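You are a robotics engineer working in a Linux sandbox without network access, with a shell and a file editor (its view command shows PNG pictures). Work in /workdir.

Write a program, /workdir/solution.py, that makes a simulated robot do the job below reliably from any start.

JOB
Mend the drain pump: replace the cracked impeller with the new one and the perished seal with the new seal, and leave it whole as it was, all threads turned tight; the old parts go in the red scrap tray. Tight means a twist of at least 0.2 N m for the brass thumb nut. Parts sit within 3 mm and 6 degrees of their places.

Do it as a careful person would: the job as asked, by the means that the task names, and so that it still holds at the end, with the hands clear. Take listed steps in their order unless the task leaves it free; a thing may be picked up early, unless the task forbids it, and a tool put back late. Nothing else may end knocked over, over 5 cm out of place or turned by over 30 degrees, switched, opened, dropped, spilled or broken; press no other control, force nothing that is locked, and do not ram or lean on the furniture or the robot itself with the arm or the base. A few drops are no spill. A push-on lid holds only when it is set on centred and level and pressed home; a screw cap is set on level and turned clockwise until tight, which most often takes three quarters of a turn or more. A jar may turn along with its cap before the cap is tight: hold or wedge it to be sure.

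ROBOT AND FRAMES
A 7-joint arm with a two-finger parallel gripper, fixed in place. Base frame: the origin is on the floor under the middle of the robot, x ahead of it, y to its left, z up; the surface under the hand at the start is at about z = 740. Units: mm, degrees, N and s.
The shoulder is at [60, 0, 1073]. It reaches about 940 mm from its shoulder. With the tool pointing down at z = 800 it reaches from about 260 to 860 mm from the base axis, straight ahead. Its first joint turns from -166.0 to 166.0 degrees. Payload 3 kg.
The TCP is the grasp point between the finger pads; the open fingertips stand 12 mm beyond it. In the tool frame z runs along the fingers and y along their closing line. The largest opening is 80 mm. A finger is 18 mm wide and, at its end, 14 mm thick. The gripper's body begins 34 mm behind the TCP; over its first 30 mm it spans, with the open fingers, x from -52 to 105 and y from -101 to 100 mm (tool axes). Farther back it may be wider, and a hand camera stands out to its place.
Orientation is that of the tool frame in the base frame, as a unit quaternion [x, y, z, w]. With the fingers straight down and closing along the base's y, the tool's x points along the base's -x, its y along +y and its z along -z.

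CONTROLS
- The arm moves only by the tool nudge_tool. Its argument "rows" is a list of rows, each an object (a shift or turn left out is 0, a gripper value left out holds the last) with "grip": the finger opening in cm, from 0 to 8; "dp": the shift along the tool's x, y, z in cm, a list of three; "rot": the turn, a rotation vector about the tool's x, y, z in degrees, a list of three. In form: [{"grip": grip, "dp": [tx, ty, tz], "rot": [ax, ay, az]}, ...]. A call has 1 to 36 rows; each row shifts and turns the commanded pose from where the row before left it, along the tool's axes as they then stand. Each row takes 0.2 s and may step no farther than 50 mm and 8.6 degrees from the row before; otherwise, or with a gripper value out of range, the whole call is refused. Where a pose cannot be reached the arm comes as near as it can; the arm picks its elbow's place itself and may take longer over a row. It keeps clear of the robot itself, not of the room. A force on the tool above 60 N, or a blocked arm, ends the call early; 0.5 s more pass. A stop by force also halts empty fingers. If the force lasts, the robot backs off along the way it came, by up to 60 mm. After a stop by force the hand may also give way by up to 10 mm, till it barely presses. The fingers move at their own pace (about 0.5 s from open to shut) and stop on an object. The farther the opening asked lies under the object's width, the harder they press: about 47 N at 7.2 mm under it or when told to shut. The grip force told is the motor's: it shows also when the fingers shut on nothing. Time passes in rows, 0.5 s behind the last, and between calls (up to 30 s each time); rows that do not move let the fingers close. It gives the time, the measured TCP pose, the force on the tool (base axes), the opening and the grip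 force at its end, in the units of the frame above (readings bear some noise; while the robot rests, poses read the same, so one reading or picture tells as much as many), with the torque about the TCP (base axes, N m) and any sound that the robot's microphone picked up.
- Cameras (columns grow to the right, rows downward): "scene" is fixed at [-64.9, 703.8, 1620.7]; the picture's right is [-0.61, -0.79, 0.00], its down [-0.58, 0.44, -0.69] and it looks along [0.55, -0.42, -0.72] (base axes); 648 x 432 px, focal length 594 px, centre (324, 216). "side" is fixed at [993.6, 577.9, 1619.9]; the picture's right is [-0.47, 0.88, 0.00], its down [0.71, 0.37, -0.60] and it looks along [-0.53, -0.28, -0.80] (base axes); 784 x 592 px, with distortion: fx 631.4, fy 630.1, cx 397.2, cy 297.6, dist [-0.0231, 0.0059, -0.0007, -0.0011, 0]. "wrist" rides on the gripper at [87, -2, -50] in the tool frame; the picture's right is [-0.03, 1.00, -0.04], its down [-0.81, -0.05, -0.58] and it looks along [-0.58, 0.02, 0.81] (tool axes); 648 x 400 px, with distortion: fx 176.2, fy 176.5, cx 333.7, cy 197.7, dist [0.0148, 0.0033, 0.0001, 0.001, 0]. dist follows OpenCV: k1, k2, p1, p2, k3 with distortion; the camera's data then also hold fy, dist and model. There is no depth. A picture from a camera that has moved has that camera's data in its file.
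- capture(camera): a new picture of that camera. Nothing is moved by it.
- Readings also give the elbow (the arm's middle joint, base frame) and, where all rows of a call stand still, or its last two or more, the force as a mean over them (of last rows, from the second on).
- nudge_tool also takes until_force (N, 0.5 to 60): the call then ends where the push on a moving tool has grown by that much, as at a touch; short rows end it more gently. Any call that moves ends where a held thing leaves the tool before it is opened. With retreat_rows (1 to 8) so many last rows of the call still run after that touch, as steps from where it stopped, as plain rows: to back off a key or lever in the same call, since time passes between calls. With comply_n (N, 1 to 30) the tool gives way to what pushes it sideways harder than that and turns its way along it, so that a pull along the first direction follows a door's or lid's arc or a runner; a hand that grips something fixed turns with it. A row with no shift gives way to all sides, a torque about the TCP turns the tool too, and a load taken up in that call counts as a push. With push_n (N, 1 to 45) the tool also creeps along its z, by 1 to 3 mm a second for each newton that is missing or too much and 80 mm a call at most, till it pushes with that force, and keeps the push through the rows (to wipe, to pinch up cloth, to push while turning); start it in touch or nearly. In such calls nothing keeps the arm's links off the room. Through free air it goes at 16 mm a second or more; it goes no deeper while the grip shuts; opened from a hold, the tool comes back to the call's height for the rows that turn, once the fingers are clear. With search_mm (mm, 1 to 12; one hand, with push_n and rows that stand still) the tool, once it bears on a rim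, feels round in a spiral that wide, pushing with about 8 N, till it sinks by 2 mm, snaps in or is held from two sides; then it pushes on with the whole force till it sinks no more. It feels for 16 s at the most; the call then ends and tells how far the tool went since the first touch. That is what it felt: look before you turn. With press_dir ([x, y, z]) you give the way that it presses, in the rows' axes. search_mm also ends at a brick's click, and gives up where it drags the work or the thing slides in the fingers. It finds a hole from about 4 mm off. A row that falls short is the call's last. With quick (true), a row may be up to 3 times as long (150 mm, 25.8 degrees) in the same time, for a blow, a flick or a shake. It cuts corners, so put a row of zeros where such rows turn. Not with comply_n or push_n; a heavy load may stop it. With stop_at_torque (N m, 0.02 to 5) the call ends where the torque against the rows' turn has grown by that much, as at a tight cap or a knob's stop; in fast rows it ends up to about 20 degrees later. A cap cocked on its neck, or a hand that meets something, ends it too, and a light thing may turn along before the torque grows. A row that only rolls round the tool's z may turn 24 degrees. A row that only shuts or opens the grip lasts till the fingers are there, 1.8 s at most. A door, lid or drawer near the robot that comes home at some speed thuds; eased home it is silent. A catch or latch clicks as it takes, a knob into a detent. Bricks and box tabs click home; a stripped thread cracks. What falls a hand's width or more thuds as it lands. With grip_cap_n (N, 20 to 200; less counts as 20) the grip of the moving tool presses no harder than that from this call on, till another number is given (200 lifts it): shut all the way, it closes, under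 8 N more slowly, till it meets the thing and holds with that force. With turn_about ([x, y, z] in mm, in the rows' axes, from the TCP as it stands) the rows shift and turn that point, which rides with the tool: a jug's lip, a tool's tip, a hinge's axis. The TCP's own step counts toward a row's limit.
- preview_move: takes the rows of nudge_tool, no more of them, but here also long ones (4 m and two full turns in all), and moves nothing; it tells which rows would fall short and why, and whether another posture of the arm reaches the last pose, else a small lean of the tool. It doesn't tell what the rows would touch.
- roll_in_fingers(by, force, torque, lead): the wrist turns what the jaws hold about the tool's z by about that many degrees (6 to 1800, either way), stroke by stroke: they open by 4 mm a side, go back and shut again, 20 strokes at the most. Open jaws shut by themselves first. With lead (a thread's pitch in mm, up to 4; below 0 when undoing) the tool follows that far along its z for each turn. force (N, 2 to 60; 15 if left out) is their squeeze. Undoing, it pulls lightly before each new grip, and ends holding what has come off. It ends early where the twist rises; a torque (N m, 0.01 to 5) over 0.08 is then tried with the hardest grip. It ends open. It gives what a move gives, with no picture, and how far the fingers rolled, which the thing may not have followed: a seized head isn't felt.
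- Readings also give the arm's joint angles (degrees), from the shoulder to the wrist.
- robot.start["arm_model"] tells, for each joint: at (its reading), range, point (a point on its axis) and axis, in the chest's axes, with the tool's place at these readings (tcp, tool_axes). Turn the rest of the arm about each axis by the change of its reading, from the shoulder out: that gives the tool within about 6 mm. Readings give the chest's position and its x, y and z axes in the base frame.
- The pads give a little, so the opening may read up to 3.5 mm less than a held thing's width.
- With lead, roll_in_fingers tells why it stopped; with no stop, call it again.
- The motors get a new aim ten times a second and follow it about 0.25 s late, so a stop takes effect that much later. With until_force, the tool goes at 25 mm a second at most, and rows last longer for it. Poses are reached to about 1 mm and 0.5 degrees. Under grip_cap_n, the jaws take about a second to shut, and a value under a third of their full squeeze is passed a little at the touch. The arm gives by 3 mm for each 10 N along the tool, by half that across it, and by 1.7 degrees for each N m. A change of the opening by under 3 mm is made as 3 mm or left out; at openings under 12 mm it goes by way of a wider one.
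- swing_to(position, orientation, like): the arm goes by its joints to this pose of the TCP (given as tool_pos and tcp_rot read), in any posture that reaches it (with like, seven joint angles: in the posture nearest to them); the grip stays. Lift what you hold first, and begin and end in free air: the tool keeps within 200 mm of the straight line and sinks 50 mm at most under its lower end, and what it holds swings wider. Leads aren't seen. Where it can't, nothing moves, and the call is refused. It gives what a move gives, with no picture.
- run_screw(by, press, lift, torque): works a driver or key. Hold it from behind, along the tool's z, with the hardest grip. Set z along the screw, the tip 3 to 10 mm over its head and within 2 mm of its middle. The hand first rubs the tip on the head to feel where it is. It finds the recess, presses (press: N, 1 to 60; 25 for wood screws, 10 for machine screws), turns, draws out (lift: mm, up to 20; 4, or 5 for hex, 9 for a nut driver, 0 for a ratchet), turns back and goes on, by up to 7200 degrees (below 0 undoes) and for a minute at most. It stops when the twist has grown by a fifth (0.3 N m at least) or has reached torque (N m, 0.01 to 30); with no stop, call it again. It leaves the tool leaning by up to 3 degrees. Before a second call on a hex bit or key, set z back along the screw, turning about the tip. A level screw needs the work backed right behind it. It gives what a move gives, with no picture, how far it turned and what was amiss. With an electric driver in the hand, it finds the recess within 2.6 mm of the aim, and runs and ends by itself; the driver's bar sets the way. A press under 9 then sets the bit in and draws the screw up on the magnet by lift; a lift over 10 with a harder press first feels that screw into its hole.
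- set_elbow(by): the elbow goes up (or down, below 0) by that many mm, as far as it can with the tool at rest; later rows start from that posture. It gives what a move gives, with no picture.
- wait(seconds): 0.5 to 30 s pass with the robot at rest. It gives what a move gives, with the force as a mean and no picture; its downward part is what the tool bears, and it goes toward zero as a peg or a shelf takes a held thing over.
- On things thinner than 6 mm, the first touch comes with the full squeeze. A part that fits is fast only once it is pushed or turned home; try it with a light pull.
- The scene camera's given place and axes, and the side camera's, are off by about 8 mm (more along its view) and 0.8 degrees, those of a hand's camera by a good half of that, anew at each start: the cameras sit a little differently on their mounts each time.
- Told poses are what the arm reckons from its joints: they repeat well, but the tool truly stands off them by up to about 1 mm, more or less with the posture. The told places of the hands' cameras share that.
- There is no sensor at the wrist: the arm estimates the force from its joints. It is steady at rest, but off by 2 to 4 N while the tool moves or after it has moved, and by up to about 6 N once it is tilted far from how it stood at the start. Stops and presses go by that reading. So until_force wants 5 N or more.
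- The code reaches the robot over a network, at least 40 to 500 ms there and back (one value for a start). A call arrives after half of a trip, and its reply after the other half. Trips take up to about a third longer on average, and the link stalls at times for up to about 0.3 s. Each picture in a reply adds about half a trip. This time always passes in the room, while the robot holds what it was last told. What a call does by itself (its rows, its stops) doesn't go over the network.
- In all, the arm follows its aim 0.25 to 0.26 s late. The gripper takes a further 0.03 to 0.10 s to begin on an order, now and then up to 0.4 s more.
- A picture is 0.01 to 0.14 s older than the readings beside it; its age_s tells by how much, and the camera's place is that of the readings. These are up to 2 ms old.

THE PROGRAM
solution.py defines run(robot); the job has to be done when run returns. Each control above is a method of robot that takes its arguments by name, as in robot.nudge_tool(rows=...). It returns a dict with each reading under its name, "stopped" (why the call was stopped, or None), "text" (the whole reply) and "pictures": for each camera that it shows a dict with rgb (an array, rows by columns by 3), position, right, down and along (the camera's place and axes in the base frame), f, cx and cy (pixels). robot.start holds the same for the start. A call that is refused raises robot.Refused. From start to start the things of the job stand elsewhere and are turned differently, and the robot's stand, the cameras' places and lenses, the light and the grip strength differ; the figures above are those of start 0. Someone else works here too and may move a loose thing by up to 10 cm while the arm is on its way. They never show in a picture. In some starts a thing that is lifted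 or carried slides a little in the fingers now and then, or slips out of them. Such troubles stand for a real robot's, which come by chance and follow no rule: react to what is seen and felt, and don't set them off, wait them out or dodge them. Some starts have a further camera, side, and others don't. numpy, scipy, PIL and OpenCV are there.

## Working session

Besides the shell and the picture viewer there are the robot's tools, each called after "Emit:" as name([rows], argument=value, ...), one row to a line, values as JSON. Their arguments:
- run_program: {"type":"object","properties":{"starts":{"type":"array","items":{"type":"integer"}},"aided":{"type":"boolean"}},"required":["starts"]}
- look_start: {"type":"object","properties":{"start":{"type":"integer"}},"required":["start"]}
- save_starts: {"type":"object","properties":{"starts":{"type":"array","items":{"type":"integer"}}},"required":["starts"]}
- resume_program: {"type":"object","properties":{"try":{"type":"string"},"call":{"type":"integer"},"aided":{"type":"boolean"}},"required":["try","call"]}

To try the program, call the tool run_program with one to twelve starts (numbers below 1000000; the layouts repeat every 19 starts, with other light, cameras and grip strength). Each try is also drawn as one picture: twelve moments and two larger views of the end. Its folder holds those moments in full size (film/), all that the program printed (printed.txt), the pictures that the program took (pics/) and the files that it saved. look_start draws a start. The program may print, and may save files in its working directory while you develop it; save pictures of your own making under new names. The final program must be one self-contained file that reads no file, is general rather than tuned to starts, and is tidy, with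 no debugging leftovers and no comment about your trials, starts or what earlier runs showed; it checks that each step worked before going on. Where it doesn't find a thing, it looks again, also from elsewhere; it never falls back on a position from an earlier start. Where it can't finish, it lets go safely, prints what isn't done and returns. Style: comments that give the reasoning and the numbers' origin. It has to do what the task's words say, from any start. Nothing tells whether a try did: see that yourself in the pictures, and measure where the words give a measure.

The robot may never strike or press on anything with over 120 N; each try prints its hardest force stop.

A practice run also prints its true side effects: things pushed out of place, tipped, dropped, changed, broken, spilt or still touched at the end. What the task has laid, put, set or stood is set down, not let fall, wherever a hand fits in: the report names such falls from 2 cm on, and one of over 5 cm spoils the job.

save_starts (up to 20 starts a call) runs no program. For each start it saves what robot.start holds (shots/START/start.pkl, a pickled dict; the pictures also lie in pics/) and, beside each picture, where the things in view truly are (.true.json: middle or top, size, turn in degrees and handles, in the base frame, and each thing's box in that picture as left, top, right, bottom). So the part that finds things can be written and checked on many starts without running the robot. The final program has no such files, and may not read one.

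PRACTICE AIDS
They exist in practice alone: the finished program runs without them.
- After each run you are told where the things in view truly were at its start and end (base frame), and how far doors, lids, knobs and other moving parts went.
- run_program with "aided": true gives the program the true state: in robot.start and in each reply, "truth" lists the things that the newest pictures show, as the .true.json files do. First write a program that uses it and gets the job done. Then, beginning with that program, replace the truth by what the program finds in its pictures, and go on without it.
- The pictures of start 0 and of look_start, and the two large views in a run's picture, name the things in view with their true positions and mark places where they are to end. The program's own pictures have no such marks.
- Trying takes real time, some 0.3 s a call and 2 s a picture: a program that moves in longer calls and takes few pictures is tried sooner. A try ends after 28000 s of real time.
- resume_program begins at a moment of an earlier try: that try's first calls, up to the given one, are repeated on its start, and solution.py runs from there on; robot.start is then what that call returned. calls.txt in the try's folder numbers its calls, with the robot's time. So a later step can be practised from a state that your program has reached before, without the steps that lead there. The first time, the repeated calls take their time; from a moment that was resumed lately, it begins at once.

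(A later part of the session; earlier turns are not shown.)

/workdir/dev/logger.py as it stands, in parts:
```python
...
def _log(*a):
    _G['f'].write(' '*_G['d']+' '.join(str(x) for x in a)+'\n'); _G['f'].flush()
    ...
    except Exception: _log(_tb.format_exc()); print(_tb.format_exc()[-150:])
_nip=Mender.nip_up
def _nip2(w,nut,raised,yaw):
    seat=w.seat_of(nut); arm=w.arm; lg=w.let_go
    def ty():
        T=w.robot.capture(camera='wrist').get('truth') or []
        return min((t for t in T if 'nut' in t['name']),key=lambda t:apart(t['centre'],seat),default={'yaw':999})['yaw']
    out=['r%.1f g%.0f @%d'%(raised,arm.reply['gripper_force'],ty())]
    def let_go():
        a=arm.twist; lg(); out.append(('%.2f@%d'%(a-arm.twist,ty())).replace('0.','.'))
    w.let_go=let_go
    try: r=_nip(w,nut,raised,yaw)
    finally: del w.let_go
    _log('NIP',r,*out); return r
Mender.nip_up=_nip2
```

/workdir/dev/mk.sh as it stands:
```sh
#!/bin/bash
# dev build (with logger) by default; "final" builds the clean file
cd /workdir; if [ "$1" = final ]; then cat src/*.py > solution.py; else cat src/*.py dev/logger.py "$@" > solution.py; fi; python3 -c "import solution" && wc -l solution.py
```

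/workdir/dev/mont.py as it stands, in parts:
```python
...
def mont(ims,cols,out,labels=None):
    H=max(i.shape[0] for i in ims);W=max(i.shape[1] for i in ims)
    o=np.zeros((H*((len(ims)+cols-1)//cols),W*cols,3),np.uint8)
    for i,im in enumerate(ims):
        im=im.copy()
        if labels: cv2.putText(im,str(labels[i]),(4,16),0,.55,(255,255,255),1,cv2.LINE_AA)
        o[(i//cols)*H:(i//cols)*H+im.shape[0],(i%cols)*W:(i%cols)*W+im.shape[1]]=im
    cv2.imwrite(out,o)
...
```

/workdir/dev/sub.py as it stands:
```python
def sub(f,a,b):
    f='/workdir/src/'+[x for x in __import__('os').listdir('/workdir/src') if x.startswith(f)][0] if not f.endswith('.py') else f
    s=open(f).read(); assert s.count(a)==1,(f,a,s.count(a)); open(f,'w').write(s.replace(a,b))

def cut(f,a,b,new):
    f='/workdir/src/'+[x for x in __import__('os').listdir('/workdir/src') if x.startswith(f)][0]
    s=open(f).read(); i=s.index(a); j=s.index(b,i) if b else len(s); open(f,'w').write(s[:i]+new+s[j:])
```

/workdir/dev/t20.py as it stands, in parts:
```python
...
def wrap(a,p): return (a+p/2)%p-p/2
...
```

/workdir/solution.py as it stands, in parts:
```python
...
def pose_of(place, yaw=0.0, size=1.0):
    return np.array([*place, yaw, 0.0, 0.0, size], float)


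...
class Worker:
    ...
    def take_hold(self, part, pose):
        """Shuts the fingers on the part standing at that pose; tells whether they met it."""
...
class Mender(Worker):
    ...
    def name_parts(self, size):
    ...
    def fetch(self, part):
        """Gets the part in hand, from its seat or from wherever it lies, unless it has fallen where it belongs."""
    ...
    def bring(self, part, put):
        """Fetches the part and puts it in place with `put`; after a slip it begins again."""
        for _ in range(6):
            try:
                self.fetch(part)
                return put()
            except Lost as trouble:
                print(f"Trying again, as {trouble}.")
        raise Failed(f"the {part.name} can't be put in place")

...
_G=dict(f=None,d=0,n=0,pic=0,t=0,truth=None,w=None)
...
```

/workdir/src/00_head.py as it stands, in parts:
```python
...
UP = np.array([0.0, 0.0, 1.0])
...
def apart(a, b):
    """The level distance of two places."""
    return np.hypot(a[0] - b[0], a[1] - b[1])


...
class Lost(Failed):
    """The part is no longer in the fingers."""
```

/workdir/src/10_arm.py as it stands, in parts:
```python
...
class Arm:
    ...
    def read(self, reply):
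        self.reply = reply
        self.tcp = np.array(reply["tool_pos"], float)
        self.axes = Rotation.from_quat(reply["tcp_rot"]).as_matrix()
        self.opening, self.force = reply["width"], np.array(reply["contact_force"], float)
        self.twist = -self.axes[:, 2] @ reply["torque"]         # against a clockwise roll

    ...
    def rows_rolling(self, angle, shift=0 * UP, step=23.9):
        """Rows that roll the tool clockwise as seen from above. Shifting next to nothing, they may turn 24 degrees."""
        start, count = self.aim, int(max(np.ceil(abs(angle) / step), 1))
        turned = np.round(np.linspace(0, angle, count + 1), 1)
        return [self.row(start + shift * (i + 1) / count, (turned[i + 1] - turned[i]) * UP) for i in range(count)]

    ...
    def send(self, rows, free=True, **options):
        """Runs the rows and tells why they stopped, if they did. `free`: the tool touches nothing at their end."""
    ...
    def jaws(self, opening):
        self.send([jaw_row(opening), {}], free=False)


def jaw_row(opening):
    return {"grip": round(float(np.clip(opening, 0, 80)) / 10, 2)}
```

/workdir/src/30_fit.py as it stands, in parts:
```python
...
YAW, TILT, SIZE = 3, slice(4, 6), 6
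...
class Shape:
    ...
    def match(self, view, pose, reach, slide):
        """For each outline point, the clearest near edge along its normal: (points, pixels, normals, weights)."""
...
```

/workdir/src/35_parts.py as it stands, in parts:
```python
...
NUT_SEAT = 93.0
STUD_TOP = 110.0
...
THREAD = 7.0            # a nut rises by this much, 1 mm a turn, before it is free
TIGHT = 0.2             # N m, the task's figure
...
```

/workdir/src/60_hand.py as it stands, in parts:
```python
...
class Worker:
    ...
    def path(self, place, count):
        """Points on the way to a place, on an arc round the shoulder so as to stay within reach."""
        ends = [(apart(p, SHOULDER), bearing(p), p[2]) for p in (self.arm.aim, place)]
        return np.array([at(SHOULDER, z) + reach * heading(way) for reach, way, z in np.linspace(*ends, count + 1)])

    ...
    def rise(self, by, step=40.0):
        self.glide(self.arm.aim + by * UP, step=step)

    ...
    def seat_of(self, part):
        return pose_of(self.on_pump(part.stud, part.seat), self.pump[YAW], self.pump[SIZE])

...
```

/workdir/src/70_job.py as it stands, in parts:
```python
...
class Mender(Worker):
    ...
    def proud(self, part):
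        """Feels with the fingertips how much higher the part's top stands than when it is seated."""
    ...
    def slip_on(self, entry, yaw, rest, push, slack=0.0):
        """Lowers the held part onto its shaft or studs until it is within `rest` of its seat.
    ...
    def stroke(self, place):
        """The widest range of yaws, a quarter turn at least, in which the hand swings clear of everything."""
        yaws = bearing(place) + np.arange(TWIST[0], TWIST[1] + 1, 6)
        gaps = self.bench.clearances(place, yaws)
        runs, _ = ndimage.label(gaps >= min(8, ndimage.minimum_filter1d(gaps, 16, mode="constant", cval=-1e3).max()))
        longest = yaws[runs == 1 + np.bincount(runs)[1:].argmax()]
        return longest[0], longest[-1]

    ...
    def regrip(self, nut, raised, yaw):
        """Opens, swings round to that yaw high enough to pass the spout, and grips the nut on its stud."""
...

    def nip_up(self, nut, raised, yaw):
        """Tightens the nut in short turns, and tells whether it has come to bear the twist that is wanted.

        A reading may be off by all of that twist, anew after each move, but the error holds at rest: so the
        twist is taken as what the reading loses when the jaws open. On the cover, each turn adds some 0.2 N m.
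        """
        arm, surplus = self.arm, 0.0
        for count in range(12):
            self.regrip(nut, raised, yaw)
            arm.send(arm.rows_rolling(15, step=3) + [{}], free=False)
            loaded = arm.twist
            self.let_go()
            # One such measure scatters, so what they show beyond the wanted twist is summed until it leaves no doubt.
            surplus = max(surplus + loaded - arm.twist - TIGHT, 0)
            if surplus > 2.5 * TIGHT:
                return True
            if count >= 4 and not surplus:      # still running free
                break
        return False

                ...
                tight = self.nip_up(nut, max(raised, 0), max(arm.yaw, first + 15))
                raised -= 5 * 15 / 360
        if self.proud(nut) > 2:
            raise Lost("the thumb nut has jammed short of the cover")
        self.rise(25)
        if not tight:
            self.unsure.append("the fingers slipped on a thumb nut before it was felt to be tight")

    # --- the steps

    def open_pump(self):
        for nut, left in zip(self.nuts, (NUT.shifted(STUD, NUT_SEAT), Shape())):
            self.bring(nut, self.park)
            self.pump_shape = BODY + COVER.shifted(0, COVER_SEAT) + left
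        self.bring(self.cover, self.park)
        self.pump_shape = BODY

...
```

```bash
cd /workdir && cat > dev/t28.py <<'E'
import re,sys,glob,numpy as np
def data(d):
    L=[l.strip() for l in open(d+'/log.txt')]; out=[]; ys=[]
    for i,l in enumerate(L):
        if l.startswith('> nip_up'): ys=[]
        m=re.match(r'#\d+ t\S+ n6 +\[.*?\] \[(.*?)\] F .* w (\S+) g (\S+)',l)
        if m and float(m[3])>10: ys.append((float(m[1].split()[2]),float(m[2])))
        if l.startswith('NIP'):
            t=l.split(); prev=int(t[4][1:])
            for (y,w),x in zip(ys,t[5:]):
                v,n=x.split('@'); n=int(n); out.append((y-n,float(v),(prev-n+180)%360-180,w)); prev=n
    return np.array(out)
if __name__=='__main__':
  a=data('runs/068_start131'); s=a[a[:,2]<5]; print(len(s))
  for n in (6,8,10,12,14,16,18,20,24):
    ph=np.radians(s[:,0]*n); A=np.c_[np.ones(len(s)),np.cos(ph),np.sin(ph)]; c=np.linalg.lstsq(A,s[:,1],rcond=None)[0]; print(n,c.round(2),(s[:,1]-A@c).std().round(3))
  for lo in range(0,30,2):
    k=s[(s[:,0]%30>=lo)&(s[:,0]%30<lo+2)]; print(lo,len(k),*(['%.2f sd %.2f w %.1f'%(k[:,1].mean(),k[:,1].std(),k[:,3].mean())] if len(k) else []))
  print(np.sort(s[:,1])[::-1][:25])
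  print('free',np.concatenate([(lambda a:a[(a[:,2]>14)])(data(d))[:,1] for d in glob.glob('runs/06[68]_*')]))
E
python3 dev/t28.py
```

```text
104
6 [ 0.11 -0.03  0.05] 0.111
8 [ 0.1   0.04 -0.08] 0.106
10 [ 0.09 -0.06  0.02] 0.11
12 [0.09 0.13 0.07] 0.087
14 [ 0.07 -0.09 -0.02] 0.104
16 [0.08 0.09 0.  ] 0.109
18 [ 0.1  -0.01 -0.01] 0.12
20 [ 0.11 -0.03  0.01] 0.118
24 [ 0.07  0.05 -0.08] 0.105
0 5 0.18 sd 0.04 w 27.5
2 0
4 2 0.39 sd 0.04 w 27.3
6 0
8 0
10 0
12 0
14 0
16 10 -0.07 sd 0.06 w 27.1
18 0
20 6 -0.03 sd 0.05 w 27.3
22 14 0.04 sd 0.09 w 27.3
24 30 0.11 sd 0.09 w 27.5
26 22 0.16 sd 0.10 w 27.6
28 15 0.16 sd 0.08 w 27.6
[0.43 0.35 0.32 0.3  0.3  0.29 0.28 0.28 0.28 0.28 0.28 0.26 0.25 0.24
 0.24 0.24 0.24 0.23 0.23 0.22 0.22 0.22 0.2  0.2  0.19]
free [ 0.03  0.09  0.01 -0.03  0.01 -0.01 -0.01 -0.01  0.    0.01  0.   -0.03
 -0.03 -0.02]
```

```bash
cd /workdir && python3 - <<'E'
import sys; sys.path.insert(0,'dev')
from sub import *
cut('70','    def nip_up(self, nut, raised, yaw):','    # --- the steps','''    def run_down(self, nut, raised, first, last):
        """Spins the nut down until it resists or its thread must be used up; tells how high it should then stand."""
        arm = self.arm
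        while True:
            self.regrip(nut, max(raised, 0), last)
            angle = arm.yaw - first
            rows = arm.rows_rolling(angle, -np.clip(raised, 0, angle / 360) * UP) + [{}]
            stop = arm.send(rows, free=False, stop_at_torque=0.35)      # less would trip on the readings' own error
            raised -= (last - arm.yaw) / 360
            if stop or raised < -0.5:
                return raised

    def nip_up(self, nut, raised, yaw):
        """Tightens the nut in short turns, a quarter turn in all, and tells whether it has borne the wanted twist.

        A reading may be off by all of that twist, anew after each move, but the error holds at rest: so the
        twist is taken as what the reading loses when the jaws open. Pads that slip pass on their full twist
        only as they climb a corner of the nut's twelve, which turns of 8 degrees can't miss.
        """
        arm, surplus = self.arm, 0.0
        self.regrip(nut, max(raised, 0), yaw)
        self.held = None
        for count in range(11):
            arm.send([jaw_row(0), {}] + arm.rows_rolling(8, step=2) + [{}], free=False)
            loaded = arm.twist
            arm.jaws(nut.width + 5)     # any wider, a finger would push the spout
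            surplus += max(loaded - arm.twist - TIGHT, 0)
            if surplus > 3 * TIGHT or (count > 5 and not surplus):      # tight beyond doubt, or still running free
                break
        return surplus > 0.06           # twice what this measure scatters on a free nut

    def do_up_nut(self):
        nut, raised = self.held, THREAD * self.pump[SIZE]
        first, last = self.stroke(self.seat_of(nut)[:3] + nut.grip * UP)
        self.slip_on(STUD_TOP, np.clip(self.arm.yaw, first, last), (THREAD + STUD_TOP - NUT_SEAT) / 2, 5)
        for _ in range(5):
            raised = self.run_down(nut, raised, first, last)
            if tight := self.nip_up(nut, raised, last):
                break
        if self.proud(nut) > 2:
            raise Lost("the thumb nut has jammed short of the cover")
        self.rise(25)
        if not tight:
            self.unsure.append("the fingers slipped on a thumb nut before it was felt to be tight")

''')
s=open('dev/logger.py').read()
i=s.index('_nip=Mender.nip_up')
s=s[:i]+'''_nip=Mender.nip_up
def _nip2(w,nut,raised,yaw):
    seat=w.seat_of(nut); arm=w.arm; jaws=arm.jaws
    def ty():
        T=w.robot.capture(camera='wrist').get('truth') or []
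        return wrap(min((t for t in T if 'nut' in t['name']),key=lambda t:apart(t['centre'],seat),default={'yaw':0})['yaw']-next((t['yaw'] for t in T if t['name']=='drain pump'),0))
    out=['r%.1f g%.0f @%d'%(raised,arm.reply['gripper_force'],ty())]
    def j(o):
        a=arm.twist; jaws(o)
        if o>1: out.append(('%.2f@%d'%(a-arm.twist,ty())).replace('0.','.'))
    arm.jaws=j
    try: r=_nip(w,nut,raised,yaw)
    finally: del arm.jaws
    _log('NIP',r,*out); return r
Mender.nip_up=_nip2
'''
open('dev/logger.py','w').write(s)
E
awk 'length>120' src/*.py; dev/mk.sh; grep capture runs/067_start135/calls.txt | awk '{printf "%s:%d ",$1,$2}'; echo; ls runs/067_start135/pics | grep wrist.png | cut -c1-3 | tr '\n' ' '
```

```text
1949 solution.py
2:3 4:6 6:9 8:14 10:21 12:23 14:25 16:27 22:42 24:50 26:56 28:61 65:155 80:179 86:192 91:202 97:215 103:231 107:238 110:244 112:246 115:252 118:257 121:260 142:299 145:305 147:307 150:312 153:315 162:329 165:333 174:347 177:352 179:355 182:360 185:363 194:376 197:378 220:418 223:421 245:457 248:461 260:483 302:586 324:622 326:626 357:669 360:674 362:678 384:710 387:715 390:721 397:732 412:751 426:768 429:773 437:784 439:788 440:788 448:798 457:808 466:820 474:833 481:845 489:860 592:1062 599:1073 
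000 002 005 007 010 013 015 017 020 028 031 034 037 085 103 110 116 123 130 135 138 140 144 147 150 174 177 179 182 186 195 199 208 212 214 217 220 230 233 258 261 284 288 300 346 369 371 404 407 409 432 435 438 445 461 475 478 487 489 490 498 507 516 525 532 540 647 655 
```

```bash
cd /workdir && python3 - <<'E'
import cv2,glob,numpy as np,sys
sys.path.insert(0,'dev'); from mont import mont
f=sorted(glob.glob('/workdir/runs/067_start135/pics/*_wrist.png'))[13:43]
im=[cv2.resize(cv2.imread(x)[40:340,140:520],None,fx=.62,fy=.62,interpolation=cv2.INTER_AREA) for x in f]
mont(im,6,'tmp/n135.png',[x[-13:-10] for x in f])
E
```

```text
(no output)
```

View /workdir/tmp/n135.png

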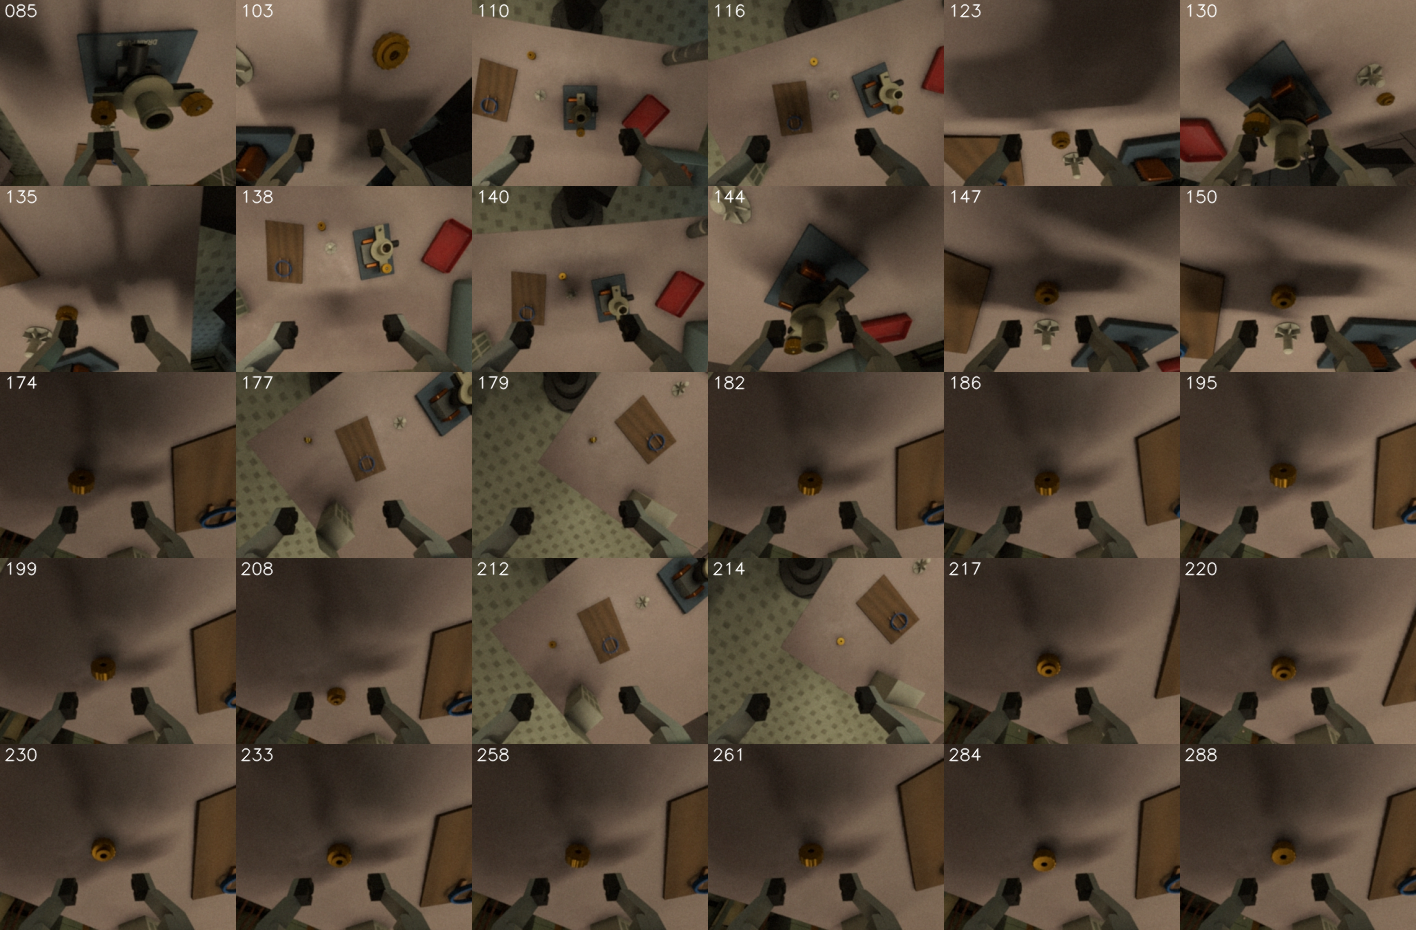

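```bash
cd /workdir && python3 - <<'E'
import sys; sys.path.insert(0,'dev')
from sub import *
sub('70','''        for _ in range(6):
            try:
                self.fetch(part)''','''        for _ in range(9):
            try:
                self.fetch(part)''')
E
dev/mk.sh; python3 - <<'E'
# dry run of the nut logic against a stub arm, to catch plain errors before a long run
import solution as S, numpy as np, io
S._G['f']=io.StringIO()
class R:
    Refused=Exception
    def __init__(s): s.w=80; s.start=s.rep()
    def rep(s): return dict(tool_pos=[500,0,850],tcp_rot=[0,1,0,0],width=s.w,contact_force=[0,0,0],torque=[0,0,.45*(s.w<29)],stopped=None,gripper_force=1)
    def nudge_tool(s,rows,**k):
        for r in rows:
            if 'grip' in r: s.w=max(r['grip']*10,27.5)
        r=s.rep(); r['tool_pos']=list(w.arm.aim); r['tcp_rot']=list(S.Rotation.from_matrix(w.arm.aim_axes).as_quat()); return r
    def capture(s,camera): return {}
w=S.Mender(R()); w.pump=S.pose_of((500,55,740),90,1); w.name_parts(1.); w.stroke=lambda p:(-90,190); w.slip_on=lambda *a:0; w.proud=lambda n:0
w.take_hold(w.nuts[0],w.seat_of(w.nuts[0])); w.do_up_nut(); print(w.unsure,w.held,[l for l in S._G['f'].getvalue().split('\n') if 'NIP' in l])
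E
```

```text
1949 solution.py
[] None [' NIP True r-0.8 g1 @0 .45@0 .45@0 .45@0']
```

Emit:
run_program(starts=[131,126,78,1,91,92,93,94], aided=true)

```text
start 131: the program ran to its end; ended at 1150 s after 504 calls; force stops 0; side effects: none; picture: runs/069_start131/film.png
truly, at the start (base frame, mm): drain pump middle [628.0, 293.0, 795.0], turned -73.0 degrees; new impeller middle [693.0, 121.0, 758.0], turned -154.0 degrees; new seal middle [639.0, -56.0, 756.0], turned -99.0 degrees; pump cover middle [628.0, 293.0, 846.0], turned -73.0 degrees; brass thumb nut middle [612.0, 345.0, 841.0], turned -73.0 degrees; brass thumb nut middle [645.0, 242.0, 841.0], turned -73.0 degrees; perished seal middle [628.0, 293.0, 823.0], turned -73.0 degrees; pump scrap top [642.0, 509.0, 745.0], turned -83.0 degrees; peas tin middle [422.0, 112.0, 796.0], turned -4.0 degrees; spares board middle [591.0, -49.0, 746.0], turned -99.0 degrees
truly, at the end (base frame, mm): drain pump middle [629.0, 292.0, 795.0], turned -72.0 degrees; new impeller middle [629.0, 293.0, 827.0], turned -133.0 degrees; new seal middle [629.0, 293.0, 823.0], turned 17.0 degrees; pump cover middle [628.0, 293.0, 846.0], turned -72.0 degrees; brass thumb nut middle [612.0, 344.0, 841.0], turned -88.0 degrees; brass thumb nut middle [645.0, 241.0, 841.0], turned -85.0 degrees; cracked impeller middle [593.0, 486.0, 762.0], turned -67.0 degrees; perished seal middle [678.0, 503.0, 748.0], turned -83.0 degrees; pump scrap top [642.0, 509.0, 745.0], turned -83.0 degrees; red scrap tray middle [642.0, 509.0, 753.0], turned -83.0 degrees; peas tin middle [422.0, 112.0, 796.0], turned -4.0 degrees
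Trying again, as the cover slipped from the fingers.
The pump is put together with its new parts.

start 126: the program ran to its end; ended at 902 s after 436 calls; force stops 0; side effects: none; picture: runs/069_start126/film.png
truly, at the start (base frame, mm): drain pump middle [501.0, 182.0, 800.0], turned -46.0 degrees; new impeller middle [549.0, -170.0, 762.0], turned -83.0 degrees; new seal middle [552.0, -50.0, 760.0], turned -106.0 degrees; pump cover middle [501.0, 182.0, 852.0], turned -46.0 degrees; brass thumb nut middle [462.0, 222.0, 847.0], turned -46.0 degrees; brass thumb nut middle [539.0, 142.0, 847.0], turned -46.0 degrees; pump scrap top [513.0, 480.0, 748.0], turned -92.0 degrees; red scrap tray middle [513.0, 480.0, 756.0], turned -92.0 degrees
truly, at the end (base frame, mm): drain pump middle [499.0, 181.0, 800.0], turned -46.0 degrees; new impeller middle [499.0, 181.0, 833.0], turned -109.0 degrees; new seal middle [500.0, 181.0, 829.0], turned 44.0 degrees; pump cover middle [499.0, 181.0, 852.0], turned -46.0 degrees; brass thumb nut middle [460.0, 221.0, 847.0], turned 149.0 degrees; brass thumb nut middle [538.0, 141.0, 847.0], turned 112.0 degrees; cracked impeller middle [463.0, 463.0, 766.0], turned -31.0 degrees; perished seal middle [544.0, 458.0, 751.0], turned 61.0 degrees; pump scrap top [513.0, 481.0, 748.0], turned -92.0 degrees; rice box middle [804.0, 211.0, 839.0], turned -153.0 degrees; red scrap tray middle [513.0, 481.0, 756.0], turned -92.0 degrees; spares board middle [505.0, -37.0, 750.0], turned -106.0 degrees
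Trying again, as the thumb nut slipped from the fingers.
The pump is put together with its new parts.

start 78: the program ran to its end; ended at 861 s after 436 calls; force stops 0; side effects: none; picture: runs/069_start78/film.png
truly, at the start (base frame, mm): drain pump middle [467.0, 391.0, 788.0], turned -142.0 degrees; new impeller middle [524.0, 240.0, 751.0], turned 33.0 degrees; new seal middle [668.0, 121.0, 748.0], turned -68.0 degrees; pump cover middle [467.0, 391.0, 840.0], turned -142.0 degrees; brass thumb nut middle [510.0, 424.0, 834.0], turned -142.0 degrees; brass thumb nut middle [424.0, 357.0, 834.0], turned -142.0 degrees; perished seal middle [467.0, 391.0, 816.0], turned -142.0 degrees; pump scrap top [332.0, 613.0, 737.0], turned -89.0 degrees; spares board middle [619.0, 101.0, 739.0], turned -68.0 degrees
truly, at the end (base frame, mm): drain pump middle [466.0, 390.0, 788.0], turned -142.0 degrees; new impeller middle [467.0, 390.0, 820.0], turned 37.0 degrees; new seal middle [467.0, 390.0, 816.0], turned -54.0 degrees; pump cover middle [467.0, 391.0, 840.0], turned -142.0 degrees; brass thumb nut middle [509.0, 424.0, 834.0], turned -172.0 degrees; brass thumb nut middle [424.0, 357.0, 834.0], turned -150.0 degrees; cracked impeller middle [290.0, 598.0, 755.0], turned -126.0 degrees; perished seal middle [368.0, 606.0, 741.0], turned -91.0 degrees; pump scrap top [332.0, 614.0, 737.0], turned -89.0 degrees; red scrap tray middle [332.0, 614.0, 746.0], turned -89.0 degrees
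The pump is put together with its new parts.

start 1: the program ran to its end; ended at 724 s after 385 calls; force stops 0; side effects: none; picture: runs/069_start1/film.png
truly, at the start (base frame, mm): drain pump middle [485.0, 474.0, 785.0], turned -49.0 degrees; new impeller middle [644.0, 141.0, 750.0], turned 175.0 degrees; new seal middle [543.0, 122.0, 749.0], turned -75.0 degrees; pump cover middle [485.0, 474.0, 833.0], turned -49.0 degrees; brass thumb nut middle [452.0, 512.0, 828.0], turned -49.0 degrees; brass thumb nut middle [519.0, 435.0, 828.0], turned -49.0 degrees; perished seal middle [485.0, 474.0, 811.0], turned -49.0 degrees; pump scrap top [352.0, 611.0, 738.0], turned -66.0 degrees; rice box middle [381.0, 292.0, 829.0], turned 67.0 degrees
truly, at the end (base frame, mm): drain pump middle [484.0, 473.0, 785.0], turned -49.0 degrees; new impeller middle [484.0, 473.0, 815.0], turned -170.0 degrees; new seal middle [485.0, 473.0, 811.0], turned 42.0 degrees; pump cover middle [484.0, 474.0, 833.0], turned -49.0 degrees; brass thumb nut middle [451.0, 512.0, 828.0], turned -2.0 degrees; brass thumb nut middle [517.0, 434.0, 828.0], turned -20.0 degrees; cracked impeller middle [315.0, 570.0, 754.0], turned 32.0 degrees; perished seal middle [392.0, 613.0, 741.0], turned -67.0 degrees; pump scrap top [352.0, 612.0, 738.0], turned -66.0 degrees; rice box middle [381.0, 292.0, 829.0], turned 67.0 degrees; red scrap tray middle [352.0, 612.0, 747.0], turned -66.0 degrees
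The pump is put together with its new parts.

start 91: the program ran to its end; ended at 752 s after 404 calls; force stops 0; side effects: none; picture: runs/069_start91/film.png
truly, at the start (base frame, mm): drain pump middle [424.0, 508.0, 801.0], turned -63.0 degrees; new impeller middle [388.0, 201.0, 769.0], turned 78.0 degrees; new seal middle [540.0, 152.0, 761.0], turned -93.0 degrees; pump cover middle [424.0, 508.0, 853.0], turned -63.0 degrees; brass thumb nut middle [399.0, 557.0, 848.0], turned -63.0 degrees; brass thumb nut middle [449.0, 458.0, 848.0], turned -63.0 degrees; perished seal middle [424.0, 508.0, 830.0], turned -63.0 degrees; pump scrap top [411.0, 714.0, 749.0], turned -85.0 degrees
truly, at the end (base frame, mm): drain pump middle [423.0, 507.0, 801.0], turned -63.0 degrees; new impeller middle [422.0, 507.0, 834.0], turned 55.0 degrees; new seal middle [423.0, 507.0, 830.0], turned 26.0 degrees; pump cover middle [423.0, 507.0, 853.0], turned -63.0 degrees; brass thumb nut middle [397.0, 557.0, 848.0], turned 5.0 degrees; brass thumb nut middle [448.0, 457.0, 848.0], turned 6.0 degrees; cracked impeller middle [360.0, 685.0, 767.0], turned 119.0 degrees; perished seal middle [447.0, 700.0, 752.0], turned -85.0 degrees; pump scrap top [412.0, 715.0, 749.0], turned -85.0 degrees; red scrap tray middle [412.0, 715.0, 757.0], turned -85.0 degrees; rice box middle [744.0, 452.0, 840.0], turned -54.0 degrees
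The pump is put together with its new parts.

start 92: the program ran to its end; ended at 694 s after 375 calls; force stops 0; side effects: none; picture: runs/069_start92/film.png
truly, at the start (base frame, mm): drain pump middle [373.0, 472.0, 788.0], turned -120.0 degrees; new impeller middle [550.0, 328.0, 752.0], turned -106.0 degrees; new seal middle [538.0, 214.0, 751.0], turned -76.0 degrees; pump cover middle [373.0, 472.0, 837.0], turned -120.0 degrees; brass thumb nut middle [399.0, 517.0, 832.0], turned -120.0 degrees; brass thumb nut middle [347.0, 427.0, 832.0], turned -120.0 degrees; perished seal middle [373.0, 472.0, 815.0], turned -120.0 degrees; pump scrap top [370.0, 709.0, 740.0], turned -89.0 degrees
truly, at the end (base frame, mm): drain pump middle [372.0, 472.0, 788.0], turned -120.0 degrees; new impeller middle [372.0, 472.0, 819.0], turned -120.0 degrees; new seal middle [373.0, 472.0, 815.0], turned -30.0 degrees; pump cover middle [373.0, 472.0, 837.0], turned -120.0 degrees; brass thumb nut middle [398.0, 517.0, 832.0], turned 135.0 degrees; brass thumb nut middle [346.0, 426.0, 832.0], turned 179.0 degrees; cracked impeller middle [329.0, 692.0, 757.0], turned -100.0 degrees; perished seal middle [406.0, 695.0, 743.0], turned -97.0 degrees; pump scrap top [371.0, 710.0, 740.0], turned -89.0 degrees; red scrap tray middle [371.0, 710.0, 749.0], turned -89.0 degrees
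The pump is put together with its new parts.

start 93: the program ran to its end; ended at 763 s after 407 calls; force stops 0; side effects: none; picture: runs/069_start93/film.png
truly, at the start (base frame, mm): drain pump middle [628.0, 293.0, 795.0], turned -73.0 degrees; new impeller middle [693.0, 121.0, 758.0], turned -154.0 degrees; new seal middle [639.0, -57.0, 756.0], turned -99.0 degrees; pump cover middle [628.0, 293.0, 846.0], turned -73.0 degrees; brass thumb nut middle [612.0, 345.0, 841.0], turned -73.0 degrees; brass thumb nut middle [645.0, 241.0, 841.0], turned -73.0 degrees; cracked impeller middle [628.0, 293.0, 827.0], turned -73.0 degrees; pump scrap top [642.0, 508.0, 745.0], turned -83.0 degrees; peas tin middle [422.0, 111.0, 796.0], turned -4.0 degrees
truly, at the end (base frame, mm): drain pump middle [627.0, 293.0, 795.0], turned -72.0 degrees; new impeller middle [627.0, 293.0, 827.0], turned -132.0 degrees; new seal middle [628.0, 293.0, 823.0], turned 18.0 degrees; pump cover middle [628.0, 293.0, 846.0], turned -72.0 degrees; brass thumb nut middle [611.0, 344.0, 841.0], turned -96.0 degrees; brass thumb nut middle [644.0, 241.0, 841.0], turned -103.0 degrees; cracked impeller middle [593.0, 488.0, 762.0], turned -67.0 degrees; perished seal middle [677.0, 504.0, 748.0], turned -84.0 degrees; pump scrap top [643.0, 509.0, 745.0], turned -83.0 degrees; red scrap tray middle [643.0, 509.0, 753.0], turned -83.0 degrees; peas tin middle [422.0, 111.0, 796.0], turned -4.0 degrees
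The pump is put together with its new parts.

start 94: the program ran to its end; ended at 815 s after 387 calls; force stops 0; side effects: none; picture: runs/069_start94/film.png
truly, at the start (base frame, mm): drain pump middle [747.0, 218.0, 789.0], turned -133.0 degrees; new impeller middle [788.0, 32.0, 755.0], turned 19.0 degrees; new seal middle [649.0, -13.0, 753.0], turned -101.0 degrees; pump cover middle [747.0, 218.0, 838.0], turned -133.0 degrees; brass thumb nut middle [782.0, 255.0, 833.0], turned -133.0 degrees; brass thumb nut middle [712.0, 181.0, 833.0], turned -133.0 degrees; perished seal middle [747.0, 218.0, 816.0], turned -133.0 degrees; pump scrap top [635.0, 553.0, 743.0], turned -114.0 degrees; lubricant can middle [506.0, 360.0, 833.0], turned 83.0 degrees; spares board middle [597.0, -3.0, 744.0], turned -101.0 degrees
truly, at the end (base frame, mm): drain pump middle [746.0, 219.0, 789.0], turned -133.0 degrees; new impeller middle [746.0, 219.0, 820.0], turned 47.0 degrees; new seal middle [746.0, 219.0, 816.0], turned -43.0 degrees; pump cover middle [748.0, 219.0, 838.0], turned -133.0 degrees; brass thumb nut middle [781.0, 256.0, 833.0], turned 87.0 degrees; brass thumb nut middle [712.0, 182.0, 833.0], turned 89.0 degrees; cracked impeller middle [587.0, 549.0, 759.0], turned -115.0 degrees; perished seal middle [660.0, 523.0, 746.0], turned -115.0 degrees; pump scrap top [635.0, 554.0, 743.0], turned -114.0 degrees; pickles jar middle [946.0, 84.0, 801.0], turned 163.0 degrees; lubricant can middle [506.0, 360.0, 833.0], turned 83.0 degrees
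The pump is put together with its new parts.
```

```bash
cd /workdir; rm -rf bak/src_069; cp -r src bak/src_069; for d in runs/069_*; do echo "${d##*start}: "; grep -h NIP $d/log.txt | awk '{$1=$1};1' | cut -c5-175 | head -8; done
```

```text
1: 
True r0.3 g67 @33 .57@30 .52@30
True r0.2 g68 @53 .47@48 .23@48 .51@47
126: 
True r0.5 g43 @160 .17@160 .13@159 .57@159 .33@158 .20@158 .13@158 .54@158
False r1.3 g43 @157 -.03@150 .00@142 -.01@134 -.02@126 -.03@118 -.01@110 -.01@102
True r0.6 g43 @-146 .07@-150 .19@-153 .29@-159 .75@-165
131: 
True r0.5 g40 @-10 -.06@-10 .34@-10 .29@-11 .07@-11 -.00@-11 .31@-11 .30@-12 .08@-12 -.02@-12 .40@-12
True r0.4 g40 @-13 .11@-13 .11@-13 -.01@-13 .37@-14 .12@-15 .02@-14 .09@-14 .27@-14 .10@-16 -.01@-16 .21@-16
78: 
True r-0.3 g32 @-5 .13@-5 .50@-6 .22@-6 .16@-6 .12@-6 .28@-7 .16@-7 .13@-7 .18@-7 .31@-8 .18@-8
True r-0.4 g32 @-28 .37@-28 .22@-28 .01@-28 .08@-28 .30@-29 .16@-29 -.01@-29 .23@-29 .37@-30 .16@-30 .13@-30
91: 
True r0.9 g38 @72 -.01@72 .25@71 .25@71 .27@70 .06@70 .51@70 .35@69
True r0.9 g39 @78 .14@78 .41@76 .46@70 .61@68
92: 
True r0.2 g52 @-46 .22@-46 .44@-50 .52@-56 .91@-62
True r0.2 g52 @-91 .50@-98 .74@-105
93: 
False r5.1 g62 @-149 .01@-157 .00@-165 .01@-173 -.02@179 .01@171 -.02@163 .08@155
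True r0.7 g62 @-11 .36@-18 .44@-18 .20@-20 .38@-26 .81@-32
True r0.5 g62 @8 .23@2 .26@-5 .17@-12 .43@-18 .89@-24
94: 
True r-0.0 g66 @-108 .30@-116 .28@-124 .19@-131 .63@-138
True r-0.1 g66 @-129 .38@-135 .82@-140
```

```bash
cd /workdir && awk 'length>120' src/*.py; dev/mk.sh final; cp solution.py bak/final_070.py; rm -rf bak/src_070; cp -r src bak/src_070; grep -n -i "open(\|pickle\|truth\|_log\|debug" solution.py
```

```text
1870 solution.py
```

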